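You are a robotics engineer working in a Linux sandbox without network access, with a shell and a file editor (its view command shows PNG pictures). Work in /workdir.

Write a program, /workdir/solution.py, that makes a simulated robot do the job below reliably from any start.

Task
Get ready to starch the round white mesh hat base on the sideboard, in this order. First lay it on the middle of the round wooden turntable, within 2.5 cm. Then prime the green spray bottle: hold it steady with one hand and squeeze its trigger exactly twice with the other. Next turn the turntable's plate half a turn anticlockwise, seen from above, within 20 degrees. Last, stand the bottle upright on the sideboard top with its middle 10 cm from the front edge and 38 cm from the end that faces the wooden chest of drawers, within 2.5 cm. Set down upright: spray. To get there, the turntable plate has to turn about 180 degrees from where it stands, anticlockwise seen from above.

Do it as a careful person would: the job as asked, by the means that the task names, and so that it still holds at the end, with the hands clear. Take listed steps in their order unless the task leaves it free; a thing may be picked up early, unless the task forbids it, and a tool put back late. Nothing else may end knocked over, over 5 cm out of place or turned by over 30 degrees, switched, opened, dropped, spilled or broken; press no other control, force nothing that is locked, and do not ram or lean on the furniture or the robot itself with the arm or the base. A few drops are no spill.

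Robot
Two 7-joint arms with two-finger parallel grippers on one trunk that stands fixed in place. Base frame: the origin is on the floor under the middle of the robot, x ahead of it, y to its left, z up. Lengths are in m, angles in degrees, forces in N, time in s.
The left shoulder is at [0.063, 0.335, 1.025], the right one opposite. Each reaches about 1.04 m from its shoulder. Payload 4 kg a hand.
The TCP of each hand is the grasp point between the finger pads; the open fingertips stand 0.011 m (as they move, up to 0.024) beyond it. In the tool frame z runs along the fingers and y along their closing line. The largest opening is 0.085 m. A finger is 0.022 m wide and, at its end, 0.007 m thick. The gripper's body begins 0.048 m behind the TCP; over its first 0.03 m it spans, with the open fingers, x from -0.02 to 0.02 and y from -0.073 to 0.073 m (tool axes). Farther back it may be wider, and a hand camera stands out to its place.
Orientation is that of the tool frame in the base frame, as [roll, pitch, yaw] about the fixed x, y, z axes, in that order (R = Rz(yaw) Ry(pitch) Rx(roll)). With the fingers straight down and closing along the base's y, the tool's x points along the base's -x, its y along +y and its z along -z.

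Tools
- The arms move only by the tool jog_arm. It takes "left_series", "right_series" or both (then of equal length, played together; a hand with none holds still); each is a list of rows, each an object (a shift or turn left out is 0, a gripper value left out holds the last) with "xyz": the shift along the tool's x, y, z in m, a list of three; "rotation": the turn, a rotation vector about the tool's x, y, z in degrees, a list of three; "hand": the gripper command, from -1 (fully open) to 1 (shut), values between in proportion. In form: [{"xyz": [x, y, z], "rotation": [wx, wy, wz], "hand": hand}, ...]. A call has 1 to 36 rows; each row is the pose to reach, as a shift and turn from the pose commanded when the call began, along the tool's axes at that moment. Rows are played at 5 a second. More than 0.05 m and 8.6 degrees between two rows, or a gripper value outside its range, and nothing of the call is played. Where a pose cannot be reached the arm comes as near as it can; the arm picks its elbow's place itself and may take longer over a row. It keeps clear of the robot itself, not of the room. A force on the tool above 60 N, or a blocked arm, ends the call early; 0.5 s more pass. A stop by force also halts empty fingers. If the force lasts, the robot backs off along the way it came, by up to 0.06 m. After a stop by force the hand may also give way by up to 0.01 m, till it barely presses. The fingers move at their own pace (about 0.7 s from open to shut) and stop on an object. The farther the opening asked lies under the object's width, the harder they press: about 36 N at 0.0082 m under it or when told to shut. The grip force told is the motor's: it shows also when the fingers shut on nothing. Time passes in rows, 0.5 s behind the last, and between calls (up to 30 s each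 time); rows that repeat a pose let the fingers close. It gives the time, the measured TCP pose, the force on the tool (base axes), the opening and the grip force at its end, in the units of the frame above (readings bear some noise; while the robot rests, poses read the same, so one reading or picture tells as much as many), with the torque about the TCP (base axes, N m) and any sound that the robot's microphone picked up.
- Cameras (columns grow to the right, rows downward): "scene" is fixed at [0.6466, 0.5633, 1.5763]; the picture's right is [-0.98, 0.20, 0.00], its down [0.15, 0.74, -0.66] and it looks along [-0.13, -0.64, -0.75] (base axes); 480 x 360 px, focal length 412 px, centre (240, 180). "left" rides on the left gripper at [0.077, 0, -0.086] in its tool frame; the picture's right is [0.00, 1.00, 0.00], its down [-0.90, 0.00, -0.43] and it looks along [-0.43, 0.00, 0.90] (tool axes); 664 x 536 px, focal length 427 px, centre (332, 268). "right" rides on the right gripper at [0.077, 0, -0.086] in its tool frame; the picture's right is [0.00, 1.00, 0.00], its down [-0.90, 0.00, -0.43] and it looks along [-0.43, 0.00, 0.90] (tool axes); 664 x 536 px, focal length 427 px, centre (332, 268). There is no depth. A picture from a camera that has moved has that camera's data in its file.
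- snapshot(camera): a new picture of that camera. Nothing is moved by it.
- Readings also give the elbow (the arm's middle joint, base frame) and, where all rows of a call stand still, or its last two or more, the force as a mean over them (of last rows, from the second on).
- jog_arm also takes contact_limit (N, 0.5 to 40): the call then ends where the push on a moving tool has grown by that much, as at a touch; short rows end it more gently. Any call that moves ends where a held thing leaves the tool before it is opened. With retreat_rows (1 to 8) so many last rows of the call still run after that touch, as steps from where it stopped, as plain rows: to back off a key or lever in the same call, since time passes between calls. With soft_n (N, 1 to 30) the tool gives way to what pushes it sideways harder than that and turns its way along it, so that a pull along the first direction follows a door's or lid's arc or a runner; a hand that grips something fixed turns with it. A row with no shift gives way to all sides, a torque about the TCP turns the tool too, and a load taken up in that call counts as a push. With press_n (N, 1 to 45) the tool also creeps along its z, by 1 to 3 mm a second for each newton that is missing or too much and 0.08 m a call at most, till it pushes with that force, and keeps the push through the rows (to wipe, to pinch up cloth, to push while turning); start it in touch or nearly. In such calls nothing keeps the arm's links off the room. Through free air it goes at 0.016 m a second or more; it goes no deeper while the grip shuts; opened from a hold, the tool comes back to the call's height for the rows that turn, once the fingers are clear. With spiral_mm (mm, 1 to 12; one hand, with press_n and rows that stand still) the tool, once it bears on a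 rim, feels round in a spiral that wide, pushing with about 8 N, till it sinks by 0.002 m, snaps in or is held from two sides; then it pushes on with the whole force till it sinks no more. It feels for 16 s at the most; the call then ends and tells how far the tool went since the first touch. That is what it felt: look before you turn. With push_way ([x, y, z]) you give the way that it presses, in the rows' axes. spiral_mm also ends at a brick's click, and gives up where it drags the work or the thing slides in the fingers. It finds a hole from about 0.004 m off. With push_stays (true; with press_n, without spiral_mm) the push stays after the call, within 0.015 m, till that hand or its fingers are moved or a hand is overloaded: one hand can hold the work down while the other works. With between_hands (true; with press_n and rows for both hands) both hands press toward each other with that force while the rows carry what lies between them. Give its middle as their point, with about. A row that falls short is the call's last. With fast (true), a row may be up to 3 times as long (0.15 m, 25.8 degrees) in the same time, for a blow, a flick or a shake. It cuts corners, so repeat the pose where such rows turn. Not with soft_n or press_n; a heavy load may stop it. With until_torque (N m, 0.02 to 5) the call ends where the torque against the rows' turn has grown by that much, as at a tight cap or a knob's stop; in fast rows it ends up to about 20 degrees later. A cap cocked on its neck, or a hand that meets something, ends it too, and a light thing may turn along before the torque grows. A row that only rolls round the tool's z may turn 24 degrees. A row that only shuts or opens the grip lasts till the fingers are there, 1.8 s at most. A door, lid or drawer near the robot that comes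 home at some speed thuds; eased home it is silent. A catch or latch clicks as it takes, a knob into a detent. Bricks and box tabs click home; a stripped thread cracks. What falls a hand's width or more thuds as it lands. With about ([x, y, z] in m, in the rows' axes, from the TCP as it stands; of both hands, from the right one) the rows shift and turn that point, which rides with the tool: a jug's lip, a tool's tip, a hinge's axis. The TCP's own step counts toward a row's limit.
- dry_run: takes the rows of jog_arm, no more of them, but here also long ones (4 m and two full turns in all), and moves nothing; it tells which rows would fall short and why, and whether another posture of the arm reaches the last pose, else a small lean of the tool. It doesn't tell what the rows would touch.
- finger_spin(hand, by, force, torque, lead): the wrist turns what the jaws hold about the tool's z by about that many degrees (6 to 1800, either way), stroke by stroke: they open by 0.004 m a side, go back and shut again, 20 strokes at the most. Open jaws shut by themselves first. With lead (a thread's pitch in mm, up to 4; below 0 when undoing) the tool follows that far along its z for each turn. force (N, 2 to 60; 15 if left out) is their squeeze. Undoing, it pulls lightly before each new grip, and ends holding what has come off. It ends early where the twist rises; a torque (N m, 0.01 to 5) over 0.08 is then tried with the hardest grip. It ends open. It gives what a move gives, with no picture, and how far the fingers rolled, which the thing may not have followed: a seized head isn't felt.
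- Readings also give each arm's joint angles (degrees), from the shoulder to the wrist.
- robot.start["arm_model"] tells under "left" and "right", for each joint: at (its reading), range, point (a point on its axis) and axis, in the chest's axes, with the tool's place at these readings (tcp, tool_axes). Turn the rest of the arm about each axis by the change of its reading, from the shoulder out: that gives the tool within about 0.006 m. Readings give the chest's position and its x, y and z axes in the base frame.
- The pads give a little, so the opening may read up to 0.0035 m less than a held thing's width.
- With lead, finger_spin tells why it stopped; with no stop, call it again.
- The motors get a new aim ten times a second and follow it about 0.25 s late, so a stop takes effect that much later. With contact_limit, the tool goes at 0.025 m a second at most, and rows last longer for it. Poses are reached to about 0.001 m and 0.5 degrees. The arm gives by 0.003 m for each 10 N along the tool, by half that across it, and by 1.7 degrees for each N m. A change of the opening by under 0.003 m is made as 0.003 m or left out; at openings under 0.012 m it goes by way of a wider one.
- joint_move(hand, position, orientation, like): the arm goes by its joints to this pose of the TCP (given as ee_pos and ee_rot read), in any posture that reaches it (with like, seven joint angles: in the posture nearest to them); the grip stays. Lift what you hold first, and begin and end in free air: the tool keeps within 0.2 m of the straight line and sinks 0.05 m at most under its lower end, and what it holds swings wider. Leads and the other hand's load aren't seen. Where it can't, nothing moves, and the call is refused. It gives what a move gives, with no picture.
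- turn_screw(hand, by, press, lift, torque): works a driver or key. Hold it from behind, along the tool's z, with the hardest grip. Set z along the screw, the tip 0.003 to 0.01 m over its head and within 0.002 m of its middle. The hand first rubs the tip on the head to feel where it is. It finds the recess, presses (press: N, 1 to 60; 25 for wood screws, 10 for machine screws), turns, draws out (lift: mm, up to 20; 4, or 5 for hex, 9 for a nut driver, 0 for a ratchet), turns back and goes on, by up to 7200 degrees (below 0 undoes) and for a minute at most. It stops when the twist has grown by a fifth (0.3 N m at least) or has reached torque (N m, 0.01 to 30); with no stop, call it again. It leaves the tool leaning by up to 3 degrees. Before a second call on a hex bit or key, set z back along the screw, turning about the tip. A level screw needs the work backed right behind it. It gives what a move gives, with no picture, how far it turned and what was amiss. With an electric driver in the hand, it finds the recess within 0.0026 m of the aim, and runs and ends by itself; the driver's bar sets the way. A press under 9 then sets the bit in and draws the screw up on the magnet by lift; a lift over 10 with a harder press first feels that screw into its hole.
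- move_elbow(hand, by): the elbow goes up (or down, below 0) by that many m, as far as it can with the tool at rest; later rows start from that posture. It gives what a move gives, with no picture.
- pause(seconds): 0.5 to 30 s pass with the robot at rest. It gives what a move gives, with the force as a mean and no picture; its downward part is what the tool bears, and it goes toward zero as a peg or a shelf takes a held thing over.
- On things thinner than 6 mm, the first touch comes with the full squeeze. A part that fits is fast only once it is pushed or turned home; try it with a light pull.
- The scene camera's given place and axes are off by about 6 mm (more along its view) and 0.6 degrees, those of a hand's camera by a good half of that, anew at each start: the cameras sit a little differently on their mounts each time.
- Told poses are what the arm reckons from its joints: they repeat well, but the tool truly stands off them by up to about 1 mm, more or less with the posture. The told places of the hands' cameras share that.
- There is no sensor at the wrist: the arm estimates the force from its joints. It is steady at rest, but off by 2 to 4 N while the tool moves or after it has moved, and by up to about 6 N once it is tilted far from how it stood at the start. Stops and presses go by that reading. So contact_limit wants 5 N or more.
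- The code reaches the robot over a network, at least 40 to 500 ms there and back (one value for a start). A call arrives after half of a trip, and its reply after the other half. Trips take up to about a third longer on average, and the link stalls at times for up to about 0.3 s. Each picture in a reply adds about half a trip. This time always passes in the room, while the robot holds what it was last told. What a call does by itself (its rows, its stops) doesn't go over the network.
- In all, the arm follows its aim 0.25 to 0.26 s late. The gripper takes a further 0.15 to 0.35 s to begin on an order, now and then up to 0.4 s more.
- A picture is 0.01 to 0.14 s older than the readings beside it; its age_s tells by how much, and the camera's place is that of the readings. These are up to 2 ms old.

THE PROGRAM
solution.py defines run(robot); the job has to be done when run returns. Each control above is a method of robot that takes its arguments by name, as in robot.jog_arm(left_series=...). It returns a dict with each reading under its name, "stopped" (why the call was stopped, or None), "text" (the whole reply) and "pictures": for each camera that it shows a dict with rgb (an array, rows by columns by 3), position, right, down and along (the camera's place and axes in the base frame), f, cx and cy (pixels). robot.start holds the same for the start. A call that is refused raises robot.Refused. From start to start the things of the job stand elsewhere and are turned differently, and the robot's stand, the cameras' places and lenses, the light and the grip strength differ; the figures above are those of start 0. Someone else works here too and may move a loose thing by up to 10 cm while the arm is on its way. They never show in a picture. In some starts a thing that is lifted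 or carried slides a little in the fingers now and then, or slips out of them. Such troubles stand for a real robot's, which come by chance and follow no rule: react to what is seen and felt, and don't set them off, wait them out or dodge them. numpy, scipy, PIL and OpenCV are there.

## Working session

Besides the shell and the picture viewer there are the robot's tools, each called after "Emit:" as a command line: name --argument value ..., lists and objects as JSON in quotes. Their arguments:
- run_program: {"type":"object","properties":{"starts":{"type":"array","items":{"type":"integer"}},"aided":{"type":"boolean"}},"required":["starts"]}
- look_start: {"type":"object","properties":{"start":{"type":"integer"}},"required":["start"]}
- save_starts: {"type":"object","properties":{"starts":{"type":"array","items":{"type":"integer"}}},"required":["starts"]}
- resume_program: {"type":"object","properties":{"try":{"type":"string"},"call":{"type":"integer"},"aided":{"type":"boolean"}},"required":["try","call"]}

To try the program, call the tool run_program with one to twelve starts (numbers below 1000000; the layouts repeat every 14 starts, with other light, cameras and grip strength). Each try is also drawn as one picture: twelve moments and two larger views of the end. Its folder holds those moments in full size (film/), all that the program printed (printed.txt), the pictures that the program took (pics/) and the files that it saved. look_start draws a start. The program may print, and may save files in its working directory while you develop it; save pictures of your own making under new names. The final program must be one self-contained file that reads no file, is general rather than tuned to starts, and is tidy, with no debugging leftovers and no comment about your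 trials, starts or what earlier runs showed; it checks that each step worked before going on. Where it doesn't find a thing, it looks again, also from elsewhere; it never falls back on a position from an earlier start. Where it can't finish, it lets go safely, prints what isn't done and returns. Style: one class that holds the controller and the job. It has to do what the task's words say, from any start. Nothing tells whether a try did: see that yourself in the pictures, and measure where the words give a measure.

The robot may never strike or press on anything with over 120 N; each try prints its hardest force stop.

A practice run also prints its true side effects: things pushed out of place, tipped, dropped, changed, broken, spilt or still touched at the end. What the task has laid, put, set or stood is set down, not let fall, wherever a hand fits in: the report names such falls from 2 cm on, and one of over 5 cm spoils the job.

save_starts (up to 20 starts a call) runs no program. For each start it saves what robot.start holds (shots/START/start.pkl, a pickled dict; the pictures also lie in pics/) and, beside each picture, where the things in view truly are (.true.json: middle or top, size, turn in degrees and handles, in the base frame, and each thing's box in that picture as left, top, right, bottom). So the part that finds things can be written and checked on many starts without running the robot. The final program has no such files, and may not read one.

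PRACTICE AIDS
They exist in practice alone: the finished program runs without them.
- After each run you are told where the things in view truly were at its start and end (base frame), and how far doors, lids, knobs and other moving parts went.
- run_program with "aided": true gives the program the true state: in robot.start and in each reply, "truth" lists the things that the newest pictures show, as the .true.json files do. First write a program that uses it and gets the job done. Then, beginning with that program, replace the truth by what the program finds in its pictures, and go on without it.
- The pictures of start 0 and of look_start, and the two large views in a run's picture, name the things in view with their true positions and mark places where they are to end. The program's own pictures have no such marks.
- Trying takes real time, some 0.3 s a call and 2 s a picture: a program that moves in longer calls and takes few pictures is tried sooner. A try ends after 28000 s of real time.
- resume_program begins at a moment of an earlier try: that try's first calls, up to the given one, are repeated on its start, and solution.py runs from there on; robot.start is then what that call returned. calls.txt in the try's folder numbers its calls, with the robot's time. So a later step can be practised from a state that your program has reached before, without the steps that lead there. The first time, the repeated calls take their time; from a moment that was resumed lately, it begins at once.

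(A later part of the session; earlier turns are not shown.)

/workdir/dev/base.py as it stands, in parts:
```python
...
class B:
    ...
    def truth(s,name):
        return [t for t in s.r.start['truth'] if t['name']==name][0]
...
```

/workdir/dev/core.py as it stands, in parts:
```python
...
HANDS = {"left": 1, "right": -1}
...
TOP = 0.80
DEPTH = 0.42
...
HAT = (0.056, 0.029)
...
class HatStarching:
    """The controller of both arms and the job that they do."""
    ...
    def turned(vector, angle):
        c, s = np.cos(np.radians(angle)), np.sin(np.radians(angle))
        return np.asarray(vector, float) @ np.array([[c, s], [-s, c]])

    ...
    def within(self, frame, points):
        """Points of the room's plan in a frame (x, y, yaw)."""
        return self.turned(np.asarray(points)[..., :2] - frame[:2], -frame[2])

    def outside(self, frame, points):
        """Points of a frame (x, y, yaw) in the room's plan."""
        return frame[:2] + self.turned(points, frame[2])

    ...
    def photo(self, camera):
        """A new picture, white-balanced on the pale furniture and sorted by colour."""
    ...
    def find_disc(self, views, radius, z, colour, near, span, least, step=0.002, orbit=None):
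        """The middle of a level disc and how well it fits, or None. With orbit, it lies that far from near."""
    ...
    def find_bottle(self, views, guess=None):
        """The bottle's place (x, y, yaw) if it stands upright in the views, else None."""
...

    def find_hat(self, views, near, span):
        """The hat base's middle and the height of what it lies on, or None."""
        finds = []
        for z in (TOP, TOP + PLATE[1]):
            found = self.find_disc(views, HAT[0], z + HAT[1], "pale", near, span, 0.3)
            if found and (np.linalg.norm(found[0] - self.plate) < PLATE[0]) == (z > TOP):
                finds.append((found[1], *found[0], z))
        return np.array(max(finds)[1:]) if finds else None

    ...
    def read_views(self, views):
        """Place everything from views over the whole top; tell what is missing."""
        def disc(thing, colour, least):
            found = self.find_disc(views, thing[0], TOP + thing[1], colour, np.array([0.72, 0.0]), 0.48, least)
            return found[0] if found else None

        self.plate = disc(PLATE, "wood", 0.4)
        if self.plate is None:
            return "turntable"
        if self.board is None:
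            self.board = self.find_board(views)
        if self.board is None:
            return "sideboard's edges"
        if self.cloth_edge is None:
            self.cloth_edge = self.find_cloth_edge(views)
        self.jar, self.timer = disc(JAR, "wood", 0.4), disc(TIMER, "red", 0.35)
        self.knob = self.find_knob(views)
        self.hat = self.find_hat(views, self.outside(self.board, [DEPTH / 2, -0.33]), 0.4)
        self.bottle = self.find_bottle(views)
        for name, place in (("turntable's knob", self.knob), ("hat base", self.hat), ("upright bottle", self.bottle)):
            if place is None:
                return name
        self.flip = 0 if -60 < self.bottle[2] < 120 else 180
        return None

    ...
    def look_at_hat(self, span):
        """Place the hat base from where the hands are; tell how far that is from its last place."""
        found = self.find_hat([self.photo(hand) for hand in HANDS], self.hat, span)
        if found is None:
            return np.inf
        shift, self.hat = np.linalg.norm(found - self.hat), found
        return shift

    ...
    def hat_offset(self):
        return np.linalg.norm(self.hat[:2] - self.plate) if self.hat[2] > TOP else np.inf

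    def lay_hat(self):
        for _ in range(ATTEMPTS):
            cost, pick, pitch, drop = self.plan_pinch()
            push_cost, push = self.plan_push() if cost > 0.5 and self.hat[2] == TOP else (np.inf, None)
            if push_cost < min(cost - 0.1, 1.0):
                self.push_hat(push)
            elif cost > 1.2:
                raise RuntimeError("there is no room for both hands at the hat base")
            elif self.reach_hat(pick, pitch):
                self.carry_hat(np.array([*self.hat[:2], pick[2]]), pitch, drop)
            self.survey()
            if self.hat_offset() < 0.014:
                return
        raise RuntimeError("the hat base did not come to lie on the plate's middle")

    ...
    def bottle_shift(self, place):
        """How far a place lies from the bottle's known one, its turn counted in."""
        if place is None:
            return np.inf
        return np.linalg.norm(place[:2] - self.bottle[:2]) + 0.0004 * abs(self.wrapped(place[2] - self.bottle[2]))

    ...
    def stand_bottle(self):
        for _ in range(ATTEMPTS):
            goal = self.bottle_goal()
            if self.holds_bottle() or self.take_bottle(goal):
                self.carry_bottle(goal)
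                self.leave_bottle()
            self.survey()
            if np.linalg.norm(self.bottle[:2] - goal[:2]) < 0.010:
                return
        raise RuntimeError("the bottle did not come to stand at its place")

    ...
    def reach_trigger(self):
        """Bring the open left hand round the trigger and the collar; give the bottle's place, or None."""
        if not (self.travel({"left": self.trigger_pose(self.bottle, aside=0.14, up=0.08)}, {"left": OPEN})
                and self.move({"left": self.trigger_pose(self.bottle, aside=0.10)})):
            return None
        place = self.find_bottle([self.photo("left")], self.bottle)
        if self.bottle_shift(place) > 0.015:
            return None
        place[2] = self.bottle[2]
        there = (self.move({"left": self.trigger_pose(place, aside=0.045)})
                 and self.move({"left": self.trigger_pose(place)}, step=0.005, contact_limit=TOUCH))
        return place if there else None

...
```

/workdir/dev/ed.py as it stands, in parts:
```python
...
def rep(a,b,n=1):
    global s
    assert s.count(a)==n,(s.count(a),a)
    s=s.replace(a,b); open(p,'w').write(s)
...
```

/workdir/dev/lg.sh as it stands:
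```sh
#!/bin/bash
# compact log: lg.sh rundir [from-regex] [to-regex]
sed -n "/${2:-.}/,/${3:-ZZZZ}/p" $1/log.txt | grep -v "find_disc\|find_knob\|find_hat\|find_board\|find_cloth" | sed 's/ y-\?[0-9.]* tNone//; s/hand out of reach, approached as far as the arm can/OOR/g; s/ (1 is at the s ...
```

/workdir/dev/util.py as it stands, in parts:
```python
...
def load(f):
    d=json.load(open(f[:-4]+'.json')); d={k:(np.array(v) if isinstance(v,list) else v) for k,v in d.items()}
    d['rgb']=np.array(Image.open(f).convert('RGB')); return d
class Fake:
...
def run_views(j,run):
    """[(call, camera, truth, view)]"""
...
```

```bash
cd /workdir; cat dev/ed.py; cat > dev/marg.py <<'E'
import sys,re,ast,numpy as np,collections,pickle
S=collections.defaultdict(list)
for run in sys.argv[1:]:
    L=open(run+'/log.txt').read().split('\n'); name=run[5:]
    prevb=None; lastT=None; looks=0
    for i,l in enumerate(L):
        if 'pic call' in l:
            for k,pat in (('S',r'S(\[[^\]]*\]) y(\S+)'),('B',r'B(\[[^\]]*\]) y(\S+)')):
                m=re.search(pat,l)
                if m: lastT=dict(lastT or {},**{k:(np.array(ast.literal_eval(m[1])),float(m[2]))})
        m=re.match(r'\[(\d+) \d+s\] (\w+) -> (.*)',l)
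        if not m: continue
        n,f,rest=m.groups()
        if f=='find_disc':
            r=re.search(r'r=(\S+) z=(\S+)',rest); sc=re.match(r'\(\[[^\]]*\] (\S+)\)',rest)
            nxt=next(x for x in L[i+1:] if re.match(r'\[\d+ \d+s\] (read_views|look_at)',x)).split()[2]
            if sc and r[1]!='0.056': S['disc r=%s %s'%(r[1],nxt)].append((float(sc[1]),name+':'+n))
            elif not sc and r[1]!='0.056': S['NONE disc r=%s %s'%(r[1],nxt)].append((0,name+':'+n))
            if r[1]=='0.056' and sc and abs(float(r[2])-.015-lastT['B'][0][2])<.01: S['disc hat %s'%nxt].append((float(sc[1]),name+':'+n))
        if f=='find_bottle' and not rest.startswith('None'):
            e=np.array(ast.literal_eval(rest[:rest.index(']')+1])); ov=[float(x) for x in rest[rest.index('(')+1:-1].split()]
            kind={1:'trigger',2:'take'}.get(len(ov),'survey')
            S['overlap '+kind].append((max(ov),name+':'+n))
            c,y=lastT['S']; yaw=np.radians(y); R=np.array([[np.cos(yaw),np.sin(yaw)],[-np.sin(yaw),np.cos(yaw)]])
            d=1000*R@(e[:2]-c[:2])-[9,0]
            S['bx '+kind].append((d[0],name+':'+n)); S['by '+kind].append((d[1],name+':'+n)); S['byaw '+kind].append((e[2]-y,name+':'+n))
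            if kind=='take': S['take shift'].append((1000*(np.linalg.norm(e[:2]-prevb[:2])+.0004*abs(e[2]-prevb[2])),name+':'+n))
            prevb=e
        if f=='look_at_hat' and rest.strip()!='inf':
            S['hat look'].append((1000*float(rest),name+':'+n))
        if f=='find_hat' and not rest.startswith('None'):
            e=np.array(ast.literal_eval(rest.strip())); nxt=next(x for x in L[i+1:] if re.match(r'\[\d+ \d+s\] (read_views|look_at)',x)).split()[2]
            S['hat err '+nxt].append((1000*np.linalg.norm(e[:2]-lastT['B'][0][:2]),name+':'+n))
        if f=='read_views' and rest.startswith('None'):
            g=lambda k:np.array(ast.literal_eval(re.search(k+r'=(\[[^\]]*\])',rest)[1]))
            if g('hat')[2]>.81: S['hat offset'].append((1000*np.linalg.norm(g('hat')[:2]-g('plate')),name+':'+n))
            last=(g('board'),g('bottle'),n)
    b,p,n=last; S['final bottle'].append((1000*np.linalg.norm(p[:2]-b[:2]-[.105,-.38]),name+':'+n))
for k in sorted(S):
    v=sorted(S[k]); a=np.array([x for x,_ in v])
    print('%-28s n%d mean %.2f sd %.2f lo %s hi %s'%(k,len(a),a.mean(),a.std(),[(round(float(x),2),w[4:]) for x,w in v[:2]],[(round(float(x),2),w[4:]) for x,w in v[-3:]]))
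E
python3 dev/marg.py runs/016_* runs/018_* runs/019_*
```

```text
p='/workdir/dev/core.py'; s=open(p).read()
def rep(a,b,n=1):
    global s
    assert s.count(a)==n,(s.count(a),a)
    s=s.replace(a,b); open(p,'w').write(s)
def between(a,b,new):
    global s
    i=s.index(a); k=s.index(b,i); s=s[:i]+new+s[k:]; open(p,'w').write(s)
bx survey                    n104 mean -0.51 sd 2.79 lo [(-6.0, 'start1:37'), (-6.0, 'start1:7')] hi [(6.0, 'start20:7'), (6.0, 'start201:25'), (6.0, 'start201:57')]
bx take                      n38 mean -0.16 sd 1.98 lo [(-6.0, 'start11:39'), (-3.51, 'start210:87')] hi [(3.0, 'start20:42'), (3.0, 'start21:45'), (4.0, 'start207:44')]
bx trigger                   n34 mean -1.21 sd 2.41 lo [(-5.57, 'start204:57'), (-4.81, 'start200:71')] hi [(1.85, 'start18:73'), (3.36, 'start207:56'), (3.64, 'start5:71')]
by survey                    n104 mean -0.73 sd 2.90 lo [(-9.0, 'start14:39'), (-9.0, 'start14:7')] hi [(4.0, 'start27:9'), (5.0, 'start1:7'), (5.0, 'start204:96')]
by take                      n38 mean -0.12 sd 2.12 lo [(-6.0, 'start14:44'), (-4.0, 'start17:45')] hi [(3.0, 'start1:40'), (3.0, 'start200:59'), (3.0, 'start204:45')]
by trigger                   n34 mean -5.88 sd 7.44 lo [(-18.14, 'start202:55'), (-17.72, 'start202:160')] hi [(4.05, 'start200:71'), (4.25, 'start206:58'), (6.62, 'start1:52')]
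byaw survey                  n104 mean -1.21 sd 2.32 lo [(-6.17, 'start40:22'), (-6.11, 'start204:40')] hi [(2.57, 'start204:96'), (2.76, 'start13:7'), (5.74, 'start205:94')]
byaw take                    n38 mean -0.93 sd 1.07 lo [(-3.34, 'start202:152'), (-2.8, 'start210:87')] hi [(0.58, 'start8:40'), (0.61, 'start1:40'), (1.1, 'start200:59')]
byaw trigger                 n34 mean 0.07 sd 2.77 lo [(-9.32, 'start206:58'), (-7.44, 'start10:53')] hi [(2.63, 'start14:56'), (3.55, 'start17:57'), (5.44, 'start211:58')]
disc hat look_at_hat         n92 mean 0.53 sd 0.15 lo [(0.33, 'start203:21'), (0.34, 'start200:36')] hi [(0.76, 'start209:13'), (0.77, 'start8:11'), (0.77, 'start211:14')]
disc hat read_views          n104 mean 0.80 sd 0.06 lo [(0.55, 'start201:9'), (0.71, 'start200:8')] hi [(0.88, 'start10:37'), (0.89, 'start205:39'), (0.91, 'start206:41')]
disc r=0.009 look_at_knob    n56 mean 0.52 sd 0.05 lo [(0.39, 'start9:65'), (0.41, 'start8:65')] hi [(0.62, 'start21:103'), (0.64, 'start208:92'), (0.65, 'start203:83')]
disc r=0.009 read_views      n104 mean 0.66 sd 0.07 lo [(0.5, 'start5:108'), (0.52, 'start206:97')] hi [(0.8, 'start200:54'), (0.81, 'start18:56'), (0.81, 'start203:41')]
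disc r=0.030 read_views      n104 mean 0.89 sd 0.01 lo [(0.85, 'start201:9'), (0.86, 'start201:113')] hi [(0.91, 'start203:9'), (0.91, 'start200:24'), (0.91, 'start14:94')]
disc r=0.049 read_views      n104 mean 0.77 sd 0.02 lo [(0.69, 'start1:37'), (0.71, 'start1:7')] hi [(0.8, 'start207:95'), (0.8, 'start5:60'), (0.81, 'start201:113')]
disc r=0.109 look_at_knob    n56 mean 0.82 sd 0.05 lo [(0.56, 'start203:83'), (0.62, 'start203:71')] hi [(0.86, 'start20:66'), (0.87, 'start204:70'), (0.87, 'start210:108')]
disc r=0.109 read_views      n104 mean 0.84 sd 0.03 lo [(0.71, 'start203:97'), (0.75, 'start21:117')] hi [(0.88, 'start210:24'), (0.89, 'start201:25'), (0.89, 'start201:9')]
final bottle                 n29 mean 4.86 sd 9.13 lo [(0.0, 'start9:90'), (0.0, 'start40:109')] hi [(5.1, 'start206:97'), (8.25, 'start209:91'), (52.24, 'start202:199')]
hat err look_at_hat          n92 mean 2.82 sd 1.61 lo [(0.0, 'start10:19'), (0.0, 'start18:30')] hi [(5.83, 'start20:19'), (6.4, 'start20:16'), (7.21, 'start203:21')]
hat err read_views           n104 mean 3.19 sd 1.52 lo [(1.0, 'start13:24'), (1.0, 'start13:53')] hi [(6.71, 'start1:89'), (7.21, 'start1:37'), (7.28, 'start20:7')]
hat look                     n92 mean 2.25 sd 1.56 lo [(0.11, 'start26:33'), (0.16, 'start11:18')] hi [(6.09, 'start17:13'), (6.62, 'start27:14'), (6.97, 'start20:12')]
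hat offset                   n67 mean 4.16 sd 2.20 lo [(0.0, 'start201:113'), (1.0, 'start26:108')] hi [(8.6, 'start200:110'), (9.85, 'start1:89'), (10.2, 'start5:108')]
overlap survey               n104 mean 0.78 sd 0.06 lo [(0.65, 'start40:109'), (0.66, 'start206:97')] hi [(0.87, 'start18:25'), (0.88, 'start18:56'), (0.88, 'start18:9')]
overlap take                 n38 mean 0.68 sd 0.05 lo [(0.58, 'start202:73'), (0.58, 'start202:99')] hi [(0.74, 'start1:40'), (0.75, 'start18:61'), (0.76, 'start205:44')]
overlap trigger              n34 mean 0.79 sd 0.02 lo [(0.76, 'start202:160'), (0.76, 'start202:133')] hi [(0.81, 'start200:71'), (0.81, 'start12:55'), (0.81, 'start26:70')]
take shift                   n38 mean 3.71 sd 2.26 lo [(0.14, 'start202:125'), (0.16, 'start202:44')] hi [(8.51, 'start201:62'), (9.19, 'start26:58'), (9.53, 'start1:40')]
```

```bash
cd /workdir; cat > dev/hl.py <<'E'
import sys,re,numpy as np
for run in sys.argv[1:]:
    L=open(run+'/log.txt').read().split('\n'); out=[]; sc=[]
    for l in L:
        m=re.match(r'\[(\d+) \d+s\] (\w+) -> (.*)',l)
        if not m: continue
        n,f,rest=m.groups()
        if f=='find_disc' and 'r=0.056' in rest:
            s=re.match(r'\(\[[^\]]*\] (\S+)\)',rest); sc.append('%.2f'%float(s[1]) if s else '-')
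        if f=='read_views': sc=[]
        if f=='look_at_hat': out.append('%s:%s %.1f'%(n,'/'.join(sc),1000*float(rest))); sc=[]
        if f=='reach_hat': out.append('|')
    print(run[5:],'  '.join(out))
E
python3 dev/hl.py runs/016_* runs/018_* runs/019_*
```

```text
016_start1 11:0.74/0.44 1.0  15:0.52/- 3.8  18:0.43/- 0.2  |
016_start10 12:0.72/0.40 3.6  16:0.49/- 1.0  19:0.43/- 1.3  |
016_start11 11:0.70/0.42 3.7  15:0.43/- 1.2  18:0.38/- 0.2  |
016_start12 12:0.73/0.35 3.8  16:0.47/- 0.4  19:0.42/- 0.6  |
016_start13 12:0.72/0.43 3.2  16:-/- inf  |  28:0.64/0.46 3.2  32:0.44/- 1.0  35:0.37/- 0.8  |
016_start2 12:0.72/0.36 3.4  16:0.48/- 2.7  19:0.36/- 0.7  |
016_start5 11:0.74/0.33 4.8  15:0.45/- 1.3  18:0.43/- 1.4  |
016_start8 11:0.77/0.37 3.3  15:0.43/- 0.7  18:0.34/- 0.8  |
016_start9 12:0.74/0.35 1.8  16:0.48/- 1.0  19:0.37/- 1.4  |
018_start14 12:0.73/0.34 4.4  16:0.38/- 0.9  19:0.39/- 0.6  |
018_start17 13:0.76/0.37 6.1  17:0.49/- 3.4  20:0.40/- 0.9  |
018_start18 14:0.73/0.36 5.2  18:-/- inf  |  30:0.71/0.37 3.9  34:0.43/- 2.2  37:0.36/- 0.4  |
018_start20 12:0.68/- 7.0  16:0.39/- 1.3  19:0.37/- 1.0  |
018_start21 13:0.72/0.45 4.3  17:0.46/- 1.2  20:0.38/- 1.5  |
018_start26 26:0.69/0.38 1.7  30:0.42/- 2.4  33:0.41/- 0.1  |
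018_start27 14:0.76/0.49 6.6  18:0.45/- 1.4  21:0.41/- 1.1  |
018_start40 27:0.74/0.38 2.7  31:0.48/- 1.1  34:0.45/- 3.5  |
019_start200 13:0.73/0.33 5.2  17:-/- inf  |  29:0.73/0.34 2.8  33:0.41/- 5.1  36:0.34/- 2.0  |
019_start201 14:0.70/0.36 2.3  18:-/- inf  |  30:0.69/0.40 4.4  34:0.48/- 3.1  37:0.46/- 2.3  |
019_start202 14:0.73/0.34 4.5  18:0.41/- 1.7  21:0.36/- 0.7  |
019_start203 14:0.70/0.44 1.9  18:0.46/- 4.4  21:0.33/- 1.7  |
019_start204 14:0.76/0.40 3.4  18:0.48/- 1.4  21:0.40/- 0.8  |
019_start205 13:0.73/0.43 1.3  17:0.48/- 0.3  20:0.37/- 1.4  |
019_start206 14:0.71/0.41 2.6  18:0.46/- 1.4  21:0.42/- 2.5  |
019_start207 13:0.68/0.37 1.7  17:0.47/- 2.9  20:0.40/- 1.2  |
019_start208 24:0.75/0.35 4.2  28:0.49/- 1.8  31:0.43/- 2.2  |
019_start209 13:0.76/0.44 3.7  17:0.49/- 1.0  20:0.43/- 0.4  |
019_start210 13:0.73/0.34 0.9  17:-/- inf  |  29:0.67/0.37 1.7  33:0.39/- 1.0  36:0.35/- 2.4  |
019_start211 14:0.77/0.42 4.2  18:0.51/- 2.0  21:0.42/- 0.5  |
```

```bash
cd /workdir; cat dev/util.py; cat dev/t4.py | head -50
```

```text
import json,glob,pickle,re,sys,numpy as np
sys.path.insert(0,'/workdir/dev')
from PIL import Image
S0=pickle.load(open('/workdir/shots/0/start.pkl','rb'))
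def load(f):
    d=json.load(open(f[:-4]+'.json')); d={k:(np.array(v) if isinstance(v,list) else v) for k,v in d.items()}
    d['rgb']=np.array(Image.open(f).convert('RGB')); return d
class Fake:
    def __init__(s): s.start=S0
    def snapshot(s,camera): return {'pictures':{camera:s.pic}}
def run_views(j,run):
    """[(call, camera, truth, view)]"""
    T=pickle.load(open(run+'/truth.pkl','rb'))
    fs=[f for f in sorted(glob.glob(run+'/pics/*.png')) if not f.split('/')[-1].startswith('000')]
    out=[]
    for (n,c,t),f in zip(T,fs):
        j.robot.pic=load(f); v=j.photo(c); v['file']=f; out.append((n,c,t,v))
    return out
import pickle,glob,numpy as np,cv2,sys,time
sys.path.insert(0,'/workdir/dev')
from core import *
class Fake:
    def __init__(s,start): s.start=start
    def snapshot(s,camera): return {'pictures':{camera:s.pic}}
fs=sorted(glob.glob('/workdir/runs/*_start1[01]?/survey.pkl'),key=lambda f:f.split('start')[1])
for f in fs:
    d=pickle.load(open(f,'rb')); T=d['T']; r=Fake(d['start']); j=HatStarching(r); V=[]
    for tag,c,p in d['pics']: r.pic=p; V.append(j.photo(c))
    Q=[]; fd=j.find_disc
    def spy(*a,**k):
        o=fd(*a,**k); Q.append(round(float(o[1]),2) if o else None); return o
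    j.find_disc=spy
    t=time.time(); m=j.read_views(V)
    e=lambda a,b: None if a is None else np.round((np.array(a[:2])-np.array(b[:2]))*1000).astype(int).tolist()
    P=np.array(T['turntable']['top'][:2])
    print(f.split('start')[1][:3],m,'%.1fs'%(time.time()-t),'P',e(j.plate,P),'B',e(j.board,P+[-.17,.16]),None if j.board is None else j.board[2],'J',e(j.jar,T['wooden jar lid']['centre']),'T',e(j.timer,T['timer dial']['centre']),'H',e(j.hat,T['buckram hat base']['centre']),'S',e(j.bottle,np.array(T['starch spray']['centre'])+[.0095,0,0]),None if j.bottle is None else (round(j.bottle[2]),[round(j.bottle_overlap(v,j.bottle),2) for v in V]),'K',j.knob and round(j.knob),'C',j.cloth_edge and round(j.cloth_edge,2),Q)
```

```bash
cd /workdir; cat > dev/t5.py <<'E'
from util import *
from core import *
# score near the old place after the hat has been moved by various amounts (simulated by asking at an offset)
for run in sys.argv[1:]:
    j=HatStarching(Fake()); V=run_views(j,run)
    L=open(run+'/log.txt').read()
    calls=[int(n) for n in re.findall(r'\[(\d+) \d+s\] look_at_hat',L)]
    out=[]
    for c in calls:
        vs=[v for n,_,t,v in V if n in(c-1,c)]; t=[t for n,_,t,v in V if n==c][0]
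        if vs[0]['position'][2]>0.97: last=np.array(t['buckram hat base']['centre']); continue
        h=np.array(t['buckram hat base']['centre'])
        f=j.find_disc(vs,HAT[0],TOP+HAT[1],'pale',last,0.05,0.0)
        off=[j.find_disc(vs,HAT[0],TOP+HAT[1],'pale',h[:2]+j.turned([.03,0],a),0.012,0.0)[1] for a in range(0,360,60)]
        out.append('%d: moved %.0f -> at %.0f sc %.2f off %.2f'%(c,1000*np.linalg.norm(h-last),1000*np.linalg.norm(f[0]-last[:2]),f[1],max(off)))
    print(run[5:],out)
E
cd dev; python3 t5.py ../runs/019_start20[0138] ../runs/019_start210 ../runs/018_start18 ../runs/016_start13 ../runs/016_start8 | sed 's/^..runs.//'
```

```text
ns/019_start200 ['17: moved 57 -> at 36 sc 0.19 off 0.18', '33: moved 0 -> at 4 sc 0.43 off 0.17', '36: moved 0 -> at 5 sc 0.32 off 0.18']Traceback (most recent call last):
  File "/workdir/dev/t5.py", line 14, in <module>
    off=[j.find_disc(vs,HAT[0],TOP+HAT[1],'pale',h[:2]+j.turned([.03,0],a),0.012,0.0)[1] for a in range(0,360,60)]
         ~~~~~~~~~~~^^^^^^^^^^^^^^^^^^^^^^^^^^^^^^^^^^^^^^^^^^^^^^^^^^^^^^^^^^^^^^^^^
  File "/workdir/dev/core.py", line 405, in find_disc
    return np.average(places, 0, peaks ** 4), peaks.max()
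           ~~~~~~~~~~^^^^^^^^^^^^^^^^^^^^^^^
    raise ZeroDivisionError(
        "Weights sum to zero, can't be normalized")
ZeroDivisionError: Weights sum to zero, can't be normalized
```

```bash
cd /workdir/dev; sed -i "s/last,0.05,0.0)/last,0.05,0.01) or (np.zeros(2),0)/; s/off=\[j.find_disc(vs,HAT\[0\],TOP+HAT\[1\],'pale',h\[:2\]+j.turned(\[.03,0\],a),0.012,0.0)\[1\]/off=[(j.find_disc(vs,HAT[0],TOP+HAT[1],'pale',h[:2]+j.turned([.03,0],a),0.012,0.01) or (0,0))[1]/" t5.py; python3 t5.py ../runs/019_start20[0138] ../runs/019_start210 ../runs/018_start18 ../runs/016_start13 ../runs/016_start8; python3 - <<'E'
from PIL import Image
r='/workdir/runs/019_start203/pics/'
import glob
fs=sorted(glob.glob(r+'*.png')); print([f[-14:] for f in fs][:20])
E
```

```text
ns/019_start200 ['17: moved 57 -> at 36 sc 0.19 off 0.18', '33: moved 0 -> at 4 sc 0.43 off 0.17', '36: moved 0 -> at 5 sc 0.32 off 0.18']
ns/019_start201 ['18: moved 63 -> at 41 sc 0.30 off 0.29', '34: moved 0 -> at 5 sc 0.47 off 0.30', '37: moved 0 -> at 3 sc 0.44 off 0.25']
ns/019_start203 ['18: moved 0 -> at 4 sc 0.47 off 0.22', '21: moved 0 -> at 6 sc 0.33 off 0.21']
ns/019_start208 ['28: moved 0 -> at 5 sc 0.49 off 0.22', '31: moved 0 -> at 3 sc 0.42 off 0.23']
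ns/019_start210 ['17: moved 92 -> at 45 sc 0.22 off 0.28', '33: moved 0 -> at 1 sc 0.39 off 0.17', '36: moved 0 -> at 2 sc 0.34 off 0.16']
ns/018_start18 ['18: moved 98 -> at 40 sc 0.15 off 0.17', '34: moved 0 -> at 2 sc 0.43 off 0.17', '37: moved 0 -> at 2 sc 0.36 off 0.10']
ns/016_start13 ['16: moved 68 -> at 45 sc 0.23 off 0.24', '32: moved 0 -> at 4 sc 0.44 off 0.30', '35: moved 0 -> at 3 sc 0.37 off 0.24']
ns/016_start8 ['15: moved 0 -> at 1 sc 0.42 off 0.15', '18: moved 0 -> at 1 sc 0.35 off 0.17']
['s/000_left.png', '/000_right.png', '/000_scene.png', 's/006_left.png', '/007_right.png', 's/010_left.png', '/011_right.png', 's/017_left.png', '/018_right.png', 's/022_left.png', '/023_right.png', 's/025_left.png', '/026_right.png', 's/030_left.png', '/031_right.png', 's/034_left.png', '/035_right.png', 's/048_left.png', '/049_right.png', 's/052_left.png']
```

```bash
cd /workdir; python3 - <<'E'
import sys; sys.path.insert(0,'dev')
from ed import *
rep('''        place = self.find_bottle([self.photo("left")], self.bottle)
        if self.bottle_shift(place) > 0.015:
            return None
        place[2] = self.bottle[2]
''','''        seen = self.find_bottle([self.photo("left")], self.bottle)
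        if seen is None:
            return None
        # The holding hand tells where the bottle is, except along its head, which can slide between the fingers.
        slide = self.within(self.bottle, seen)[0]
        if abs(slide) > 0.018:
            return None
        place = np.array([*self.outside(self.bottle, [slide, 0]), self.bottle[2]])
''')
rep('def find_hat(self, views, near, span):','def find_hat(self, views, near, span, least):')
rep('"pale", near, span, 0.3)','"pale", near, span, least)')
rep('[DEPTH / 2, -0.33]), 0.4)','[DEPTH / 2, -0.33]), 0.4, 0.3)')
rep('for hand in HANDS], self.hat, span)','for hand in HANDS], self.hat, span, 0.2)')
rep('self.hat_offset() < 0.014','self.hat_offset() < 0.016')
rep('goal[:2]) < 0.010:','goal[:2]) < 0.013:')
E
W=200 dev/lg.sh runs/019_start210 plan_priming 'prime_bottle' | grep -v "settle\|go_home"
```

```text
[58 95s] plan_priming -> [0.689, -0.087, 16.0] 
[58 95s] plan_lean -> 38 
[59 100s] play -> True l [0.62, 0.1501, 1.0999] F[0.0, 3.2, -2.4] g0.0847/0 q[-24, 32, -19, 93, -68, 63, 116] r [0.722, -0.2453, 1.116] F[-1.2, 0.8, -2.1] g0.0651/0 q[12, 24, 1, 75, 12, 45, -20]
      pic call 61 left B[0.751, 0.189, 0.848] y-137.0 t0 S[0.793, -0.246, 0.912] y0.0 t0 P[0.75, 0.19, 0.834] [-0.0, -0.0]
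      pic call 62 right B[0.751, 0.189, 0.848] y-137.0 t0 S[0.793, -0.246, 0.912] y0.0 t0 P[0.75, 0.19, 0.834] [-0.0, -0.0]
[62 102s] find_bottle -> [0.8, -0.247, -1.97] (0.6909 0.6083)
[63 104s] play -> True r [0.7992, -0.2478, 1.0583] F[-0.5, -1.6, -0.7] g0.0651/0 q[9, 36, 0, 65, 10, 42, -17]
      pic call 64 left B[0.751, 0.189, 0.848] y-137.0 t0 S[0.793, -0.246, 0.912] y0.0 t0 P[0.75, 0.19, 0.834] [-0.0, -0.0]
[64 104s] bottle_stayed -> True 
[65 106s] play -> True r [0.7991, -0.2475, 1.0129] F[-0.3, 0.4, -1.3] g0.0651/0 q[10, 38, 1, 70, 11, 35, -18]
      pic call 66 left B[0.751, 0.189, 0.848] y-137.0 t0 S[0.793, -0.246, 0.912] y0.0 t0 P[0.75, 0.19, 0.834] [-0.0, -0.0]
[66 106s] bottle_stayed -> True 
[67 109s] play -> True r [0.7992, -0.2473, 1.0132] F[-0.1, 1.1, -0.4] g0.0240/20 q[10, 38, 1, 70, 11, 35, -18]
[67 109s] take_bottle -> True 
[67 109s] plan_bottle_way -> arr(29, 3) 
[68 110s] play -> True r [0.7995, -0.2472, 1.0207] F[-0.6, -0.1, -6.4] g0.0240/20 q[10, 38, 1, 69, 11, 37, -18]
[70 117s] play -> True r [0.6889, -0.087, 1.0237] F[0.8, 0.1, -7.2] g0.0240/20 q[20, 28, -4, 86, 13, 29, -17]
      !! call 71 jog_arm stopped in row 6 (right hand): the force on the tool changed by as much as was asked; the commanded pose now lies on the row's line, as far along as the tool got {'stopped in 
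[71 119s] play -> False r [0.6891, -0.0867, 1.017] F[-0.6, 0.1, -2.3] g0.0240/20 q[20, 29, -4, 86, 13, 28, -17]
[71 119s] set_bottle_down -> False 
[71 119s] carry_bottle -> False 
[72 121s] play -> True r [0.6891, -0.0867, 1.017] F[-1.0, -1.2, -0.1] g0.0317/0 q[20, 29, -4, 86, 13, 28, -17]
[73 122s] play -> True r [0.6891, -0.0867, 1.017] F[-1.1, -1.2, -0.2] g0.0649/0 q[20, 29, -4, 86, 13, 28, -17]
[74 124s] play -> True r [0.6887, -0.0866, 1.061] F[-0.1, -1.1, -1.1] g0.0649/0 q[19, 26, -6, 81, 12, 35, -15]
[75 125s] play -> True l [0.6199, 0.1498, 1.0995] F[0.4, 3.0, -2.3] g0.0851/0 q[-6, 30, 8, 94, -78, 75, 120] r [0.689, -0.0867, 1.0989] F[0.9, 0.5, -3.0] g0.0649/0 q[19, 25, -6, 76, 11, 42, -14]
[76 131s] play -> True l [0.5798, 0.2198, 1.2005] F[-0.4, 0.7, -1.7] g0.0851/0 q[38, 8, 25, 79, 5, 63, -15] r [0.5791, -0.1194, 1.1994] F[-0.2, 0.7, -2.3] g0.0851/0 q[30, 14, -1, 71, 17, 68, -33]
      pic call 78 left B[0.751, 0.189, 0.848] y-137.0 t0 S[0.686, -0.086, 0.912] y16.0 t0 P[0.75, 0.19, 0.834] [-0.0, -0.0]
      pic call 79 right B[0.751, 0.189, 0.848] y-137.0 t0 S[0.686, -0.086, 0.912] y16.0 t0 P[0.75, 0.19, 0.834] [-0.0, -0.0]
[80 135s] play -> True l [0.56, 0.1193, 1.2195] F[-0.2, 2.9, -1.4] g0.0851/0 q[33, 3, -6, 93, 42, 48, -58] r [0.5587, -0.2396, 1.219] F[0.4, 0.2, -1.2] g0.0851/0 q[23, -6, 3, 102, 28, 36, -35]
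      pic call 81 left B[0.751, 0.189, 0.848] y-137.0 t0 S[0.686, -0.086, 0.912] y16.0 t0 P[0.75, 0.19, 0.834] [-0.0, -0.0]
      pic call 82 right B[0.751, 0.189, 0.848] y-137.0 t0 S[0.686, -0.086, 0.912] y16.0 t0 P[0.75, 0.19, 0.834] [-0.0, -0.0]
[82 135s] find_bottle -> [0.694, -0.084, 14.736] (0.3954 0.6357 0.6628 0.784)
[82 135s] read_views -> None board=[0.579, 0.348, 0.0] plate=[0.752, 0.19] knob=-178.8 hat=[0.754, 0.189, 0.834] bottle=[0.694, -0.084, 14.736] jar=[0.849, -0.03] timer=[0.666, -0.201] cloth_edge=-0.6
[83 141s] play -> True l [0.5794, 0.2195, 1.1998] F[-0.2, 0.1, -1.1] g0.0851/0 q[18, 8, 1, 78, 10, 63, -19] r [0.5788, -0.1198, 1.1998] F[0.5, -1.4, -1.5] g0.0851/0 q[29, 14, -2, 71, 18, 68, -34]
[83 141s] plan_priming -> [0.694, -0.084, 14.736] 
[83 141s] plan_lean -> 38 
[84 146s] play -> True l [0.6199, 0.1497, 1.1005] F[0.5, 3.3, -0.9] g0.0851/0 q[-24, 32, -20, 93, -68, 62, 116] r [0.6158, -0.1047, 1.1165] F[-0.8, 0.3, -0.6] g0.0651/0 q[22, 15, -5, 89, 13, 40, -19]
      pic call 86 left B[0.751, 0.189, 0.848] y-137.0 t0 S[0.686, -0.086, 0.912] y16.0 t0 P[0.75, 0.19, 0.834] [-0.0, -0.0]
      pic call 87 right B[0.751, 0.189, 0.848] y-137.0 t0 S[0.686, -0.086, 0.912] y16.0 t0 P[0.75, 0.19, 0.834] [-0.0, -0.0]
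[87 148s] find_bottle -> [0.692, -0.087, 13.201] (0.6773 0.532)
[88 150s] play -> True r [0.6928, -0.0867, 1.0582] F[-1.3, -0.1, -1.0] g0.0651/0 q[22, 27, -3, 81, 15, 35, -20]
      pic call 89 left B[0.751, 0.189, 0.848] y-137.0 t0 S[0.686, -0.086, 0.912] y16.0 t0 P[0.75, 0.19, 0.834] [-0.0, -0.0]
[89 150s] bottle_stayed -> True 
[90 153s] play -> True r [0.6918, -0.0874, 1.0136] F[-0.4, 1.0, -1.1] g0.0651/0 q[23, 29, -2, 86, 16, 28, -22]
      pic call 91 left B[0.751, 0.189, 0.848] y-137.0 t0 S[0.686, -0.086, 0.912] y16.0 t0 P[0.75, 0.19, 0.834] [-0.0, -0.0]
[91 153s] bottle_stayed -> True 
[92 156s] play -> True r [0.6917, -0.0864, 1.0141] F[-1.2, 1.1, -1.5] g0.0240/20 q[24, 29, -1, 86, 16, 28, -23]
[92 156s] take_bottle -> True 
[93 158s] play -> True l [0.6455, 0.0455, 1.0429] F[0.7, 3.2, -2.3] g0.0851/0 q[-2, 48, -1, 92, -95, 78, 140]
[94 159s] play -> True l [0.6547, 0.0072, 0.9619] F[1.1, 4.6, -2.0] g0.0847/0 q[1, 57, -3, 90, -99, 75, 148]
      pic call 95 left B[0.751, 0.189, 0.848] y-137.0 t0 S[0.686, -0.087, 0.913] y13.0 t0 P[0.75, 0.19, 0.834] [-0.0, -0.0]
[95 159s] find_bottle -> [0.696, -0.097, 14.7] (0.8018)
[96 160s] play -> True l [0.6712, -0.0572, 0.9616] F[-0.6, 2.8, -3.7] g0.0851/0 q[6, 59, -5, 84, -103, 70, 146]
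[97 162s] play -> True l [0.6814, -0.1011, 0.961] F[0.5, 5.6, -1.9] g0.0847/0 q[10, 61, -6, 80, -105, 66, 144]
[97 162s] reach_trigger -> [0.696, -0.097, 13.201] 
      !! call 98 jog_arm None {'heard': 'click'}
[98 165s] play -> True l [0.6879, -0.0974, 0.9598] F[0.9, 5.8, -1.9] g0.0517/18 q[10, 61, -6, 79, -104, 66, 144]
[99 167s] play -> True l [0.6817, -0.1008, 0.9618] F[1.2, 4.1, -3.4] g0.0851/0 q[10, 61, -6, 80, -104, 66, 143]
[99 167s] squeeze -> True 
      !! call 100 jog_arm None {'heard': 'click'}
[100 169s] play -> True l [0.6881, -0.0972, 0.9607] F[-1.0, 6.0, -2.7] g0.0519/18 q[10, 62, -6, 78, -104, 66, 143]
[101 172s] play -> True l [0.6814, -0.1012, 0.9616] F[1.1, 4.2, -2.2] g0.0851/0 q[11, 61, -5, 80, -105, 66, 144]
[101 172s] squeeze -> True 
[102 173s] play -> True l [0.663, -0.0237, 0.9689] F[1.0, 3.4, -2.5] g0.0851/0 q[4, 57, -4, 87, -101, 73, 146]
[102 173s] prime_bottle -> None 
```

```bash
cd /workdir/dev; cat pert.py; python3 - <<'E'
import pickle,glob,numpy as np
seen={}
for run in sorted(glob.glob('/workdir/runs/01[689]_*')):
    s=int(run.split('start')[1]); T=pickle.load(open(run+'/truth.pkl','rb')); t=T[3][2]
    P=np.array(t['turntable']['top'][:2]); B=P+[-.17,.16]
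    g=lambda k:np.round(np.array(t[k]['centre'][:2])-B,3)
    seen[s%14]=(B,g('buckram hat base'),g('starch spray'),g('wooden jar lid'),g('timer dial'))
for k in sorted(seen):
    B,h,s,j,t=seen[k]; print(k,B.round(2),'hat',h,'bot',s,'jar',j,'tim',t,'d(h,j) %.3f d(h,s) %.3f d(s,j) %.3f d(s,t) %.3f d(h,t) %.3f d(h,P) %.3f d(j,P) %.3f'%tuple(np.linalg.norm(a-b) for a,b in((h,j),(h,s),(s,j),(s,t),(h,t),(h,np.array([.17,-.16])),(j,np.array([.17,-.16])))))
E
```

```text
import sys; sys.path.insert(0,'/workdir/dev')
from util import *
from core import *
import time
from multiprocessing import Pool
LAY={}
for f in glob.glob('/workdir/runs/*_start1[01]?/survey.pkl'):
    LAY[int(f.split('start')[1][:3])%14]=pickle.load(open(f,'rb'))['T']
def make(k):
    T=LAY[k]; j=HatStarching(Fake()); c=lambda n:np.array(T[n]['centre'][:2])
    j.plate=np.array(T['turntable']['top'][:2]); j.board=np.array([*(j.plate+[-.17,.16]),0]); j.cloth_edge=-.65
    j.knob=180.; j.hat=np.array([*c('buckram hat base'),TOP]); j.bottle=np.array([*(c('starch spray')+[.0095,0]),0]); j.jar=c('wooden jar lid'); j.timer=c('timer dial')
    return j
def free(j,xy,r,skip):
    P=j.posts(skip); w=j.within(j.board,xy)
    return (np.linalg.norm(P[:,:2]-xy,axis=1)-P[:,2]-r).min()>0.003 and r*0.7<w[0]<DEPTH-r and w[1]>-.65+r
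def hat_case(a):
    k,seed=a; rng=np.random.default_rng(seed*100+k); j=make(k)
    while True:
        xy=j.hat[:2]+j.turned([rng.uniform(.04,.10),0],rng.uniform(0,360))
        if free(j,xy,.058,('hat',)): break
    j.hat[:2]=xy
    pushes=[]
    for _ in range(4):
        cost,pick,pitch,drop=j.plan_pinch(); t=time.time()
        pc,push=j.plan_push() if cost>.5 else (np.inf,None)
        if pc<min(cost-.1,1.0):
            d=(push[-1]-push[0])[:2]; d*=1-.01/np.linalg.norm(d); j.hat[:2]+=d
            pushes.append((round(float(cost),2),round(float(pc),2),np.round(d,3).tolist(),push[0][3:].tolist(),round(1000*j.hand_room('right',push,0,('hat',)).min()),'%.1fs'%(time.time()-t)))
        elif cost>1.2: return k,np.round(j.within(j.board,xy),3),None,pc
        else: break
    room=min(j.hand_room(h,[j.shifted(p,u) for u in np.arange(0,.11,.02)],0,('hat',)).min() for h,p in j.pinch(pick,TOP,PINCH_CLEAR,pitch).items())
    way,z=j.plan_hat_way(pick,pitch,drop)
    wr=min(j.hand_room(h,[j.pinch(p,z,PINCH_TIGHT,pitch)[h] for p in way],0,('hat','plate')).min() for h in HANDS)
    return k,np.round(j.within(j.board,xy),3),(round(room*1000),round(wr*1000),int(pick[2]),pitch,round(z-TOP,3)),pushes
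if __name__=='__main__':
    with Pool() as p: R=p.map(hat_case,[(k,s) for k in range(14) for s in range(25)])
    print(len(R),'fail',sum(r[2] is None for r in R),'pushed',sum(bool(r[3]) for r in R),'high',sum(r[2][4]>.05 for r in R if r[2]),'p34',sum(r[2][3]>30 for r in R if r[2]))
    for r in R:
        if r[2] is None or min(r[2][:2])<8 or len(r[3])>1: print(r)
0 [0.58 0.35] hat [ 0.046 -0.346] bot [ 0.213 -0.596] jar [ 0.269 -0.38 ] tim [ 0.09 -0.55] d(h,j) 0.226 d(h,s) 0.301 d(s,j) 0.223 d(s,t) 0.131 d(h,t) 0.209 d(h,P) 0.224 d(j,P) 0.241
1 [0.53 0.3 ] hat [ 0.055 -0.441] bot [ 0.369 -0.494] jar [ 0.352 -0.38 ] tim [ 0.09 -0.55] d(h,j) 0.303 d(h,s) 0.318 d(s,j) 0.115 d(s,t) 0.285 d(h,t) 0.114 d(h,P) 0.304 d(j,P) 0.286
2 [0.48 0.35] hat [ 0.09  -0.393] bot [ 0.335 -0.506] jar [ 0.31  -0.348] tim [ 0.09 -0.55] d(h,j) 0.225 d(h,s) 0.270 d(s,j) 0.160 d(s,t) 0.249 d(h,t) 0.157 d(h,P) 0.246 d(j,P) 0.234
3 [0.53 0.35] hat [ 0.135 -0.337] bot [ 0.317 -0.517] jar [ 0.276 -0.38 ] tim [ 0.09 -0.55] d(h,j) 0.147 d(h,s) 0.256 d(s,j) 0.143 d(s,t) 0.229 d(h,t) 0.218 d(h,P) 0.180 d(j,P) 0.244
4 [0.53 0.35] hat [ 0.059 -0.326] bot [ 0.351 -0.497] jar [ 0.362 -0.38 ] tim [ 0.09 -0.55] d(h,j) 0.308 d(h,s) 0.338 d(s,j) 0.118 d(s,t) 0.266 d(h,t) 0.226 d(h,P) 0.200 d(j,P) 0.292
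5 [0.53 0.3 ] hat [ 0.052 -0.336] bot [ 0.358 -0.595] jar [ 0.31  -0.423] tim [ 0.09 -0.55] d(h,j) 0.272 d(h,s) 0.401 d(s,j) 0.179 d(s,t) 0.272 d(h,t) 0.217 d(h,P) 0.212 d(j,P) 0.298
6 [0.53 0.3 ] hat [ 0.063 -0.349] bot [ 0.188 -0.54 ] jar [ 0.31  -0.409] tim [ 0.09 -0.55] d(h,j) 0.254 d(h,s) 0.228 d(s,j) 0.179 d(s,t) 0.099 d(h,t) 0.203 d(h,P) 0.217 d(j,P) 0.286
7 [0.53 0.35] hat [ 0.15  -0.437] bot [ 0.309 -0.569] jar [ 0.279 -0.38 ] tim [ 0.09 -0.55] d(h,j) 0.141 d(h,s) 0.207 d(s,j) 0.191 d(s,t) 0.220 d(h,t) 0.128 d(h,P) 0.278 d(j,P) 0.246
8 [0.58 0.3 ] hat [ 0.065 -0.41 ] bot [ 0.307 -0.554] jar [ 0.258 -0.38 ] tim [ 0.09 -0.55] d(h,j) 0.195 d(h,s) 0.282 d(s,j) 0.181 d(s,t) 0.217 d(h,t) 0.142 d(h,P) 0.271 d(j,P) 0.237
9 [0.53 0.35] hat [ 0.144 -0.356] bot [ 0.326 -0.514] jar [ 0.31  -0.339] tim [ 0.09 -0.55] d(h,j) 0.167 d(h,s) 0.241 d(s,j) 0.176 d(s,t) 0.239 d(h,t) 0.201 d(h,P) 0.198 d(j,P) 0.227
10 [0.48 0.4 ] hat [ 0.172 -0.352] bot [ 0.357 -0.42 ] jar [ 0.31 -0.32] tim [ 0.09 -0.55] d(h,j) 0.142 d(h,s) 0.197 d(s,j) 0.110 d(s,t) 0.297 d(h,t) 0.214 d(h,P) 0.192 d(j,P) 0.213
11 [0.53 0.3 ] hat [ 0.118 -0.351] bot [ 0.327 -0.576] jar [ 0.31  -0.411] tim [ 0.09 -0.55] d(h,j) 0.201 d(h,s) 0.307 d(s,j) 0.166 d(s,t) 0.238 d(h,t) 0.201 d(h,P) 0.198 d(j,P) 0.287
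12 [0.53 0.3 ] hat [ 0.187 -0.338] bot [ 0.311 -0.601] jar [ 0.353 -0.38 ] tim [ 0.09 -0.55] d(h,j) 0.171 d(h,s) 0.291 d(s,j) 0.225 d(s,t) 0.227 d(h,t) 0.233 d(h,P) 0.179 d(j,P) 0.286
13 [0.58 0.3 ] hat [ 0.063 -0.356] bot [ 0.151 -0.463] jar [ 0.31  -0.337] tim [ 0.09 -0.55] d(h,j) 0.248 d(h,s) 0.139 d(s,j) 0.203 d(s,t) 0.106 d(h,t) 0.196 d(h,P) 0.223 d(j,P) 0.226
```

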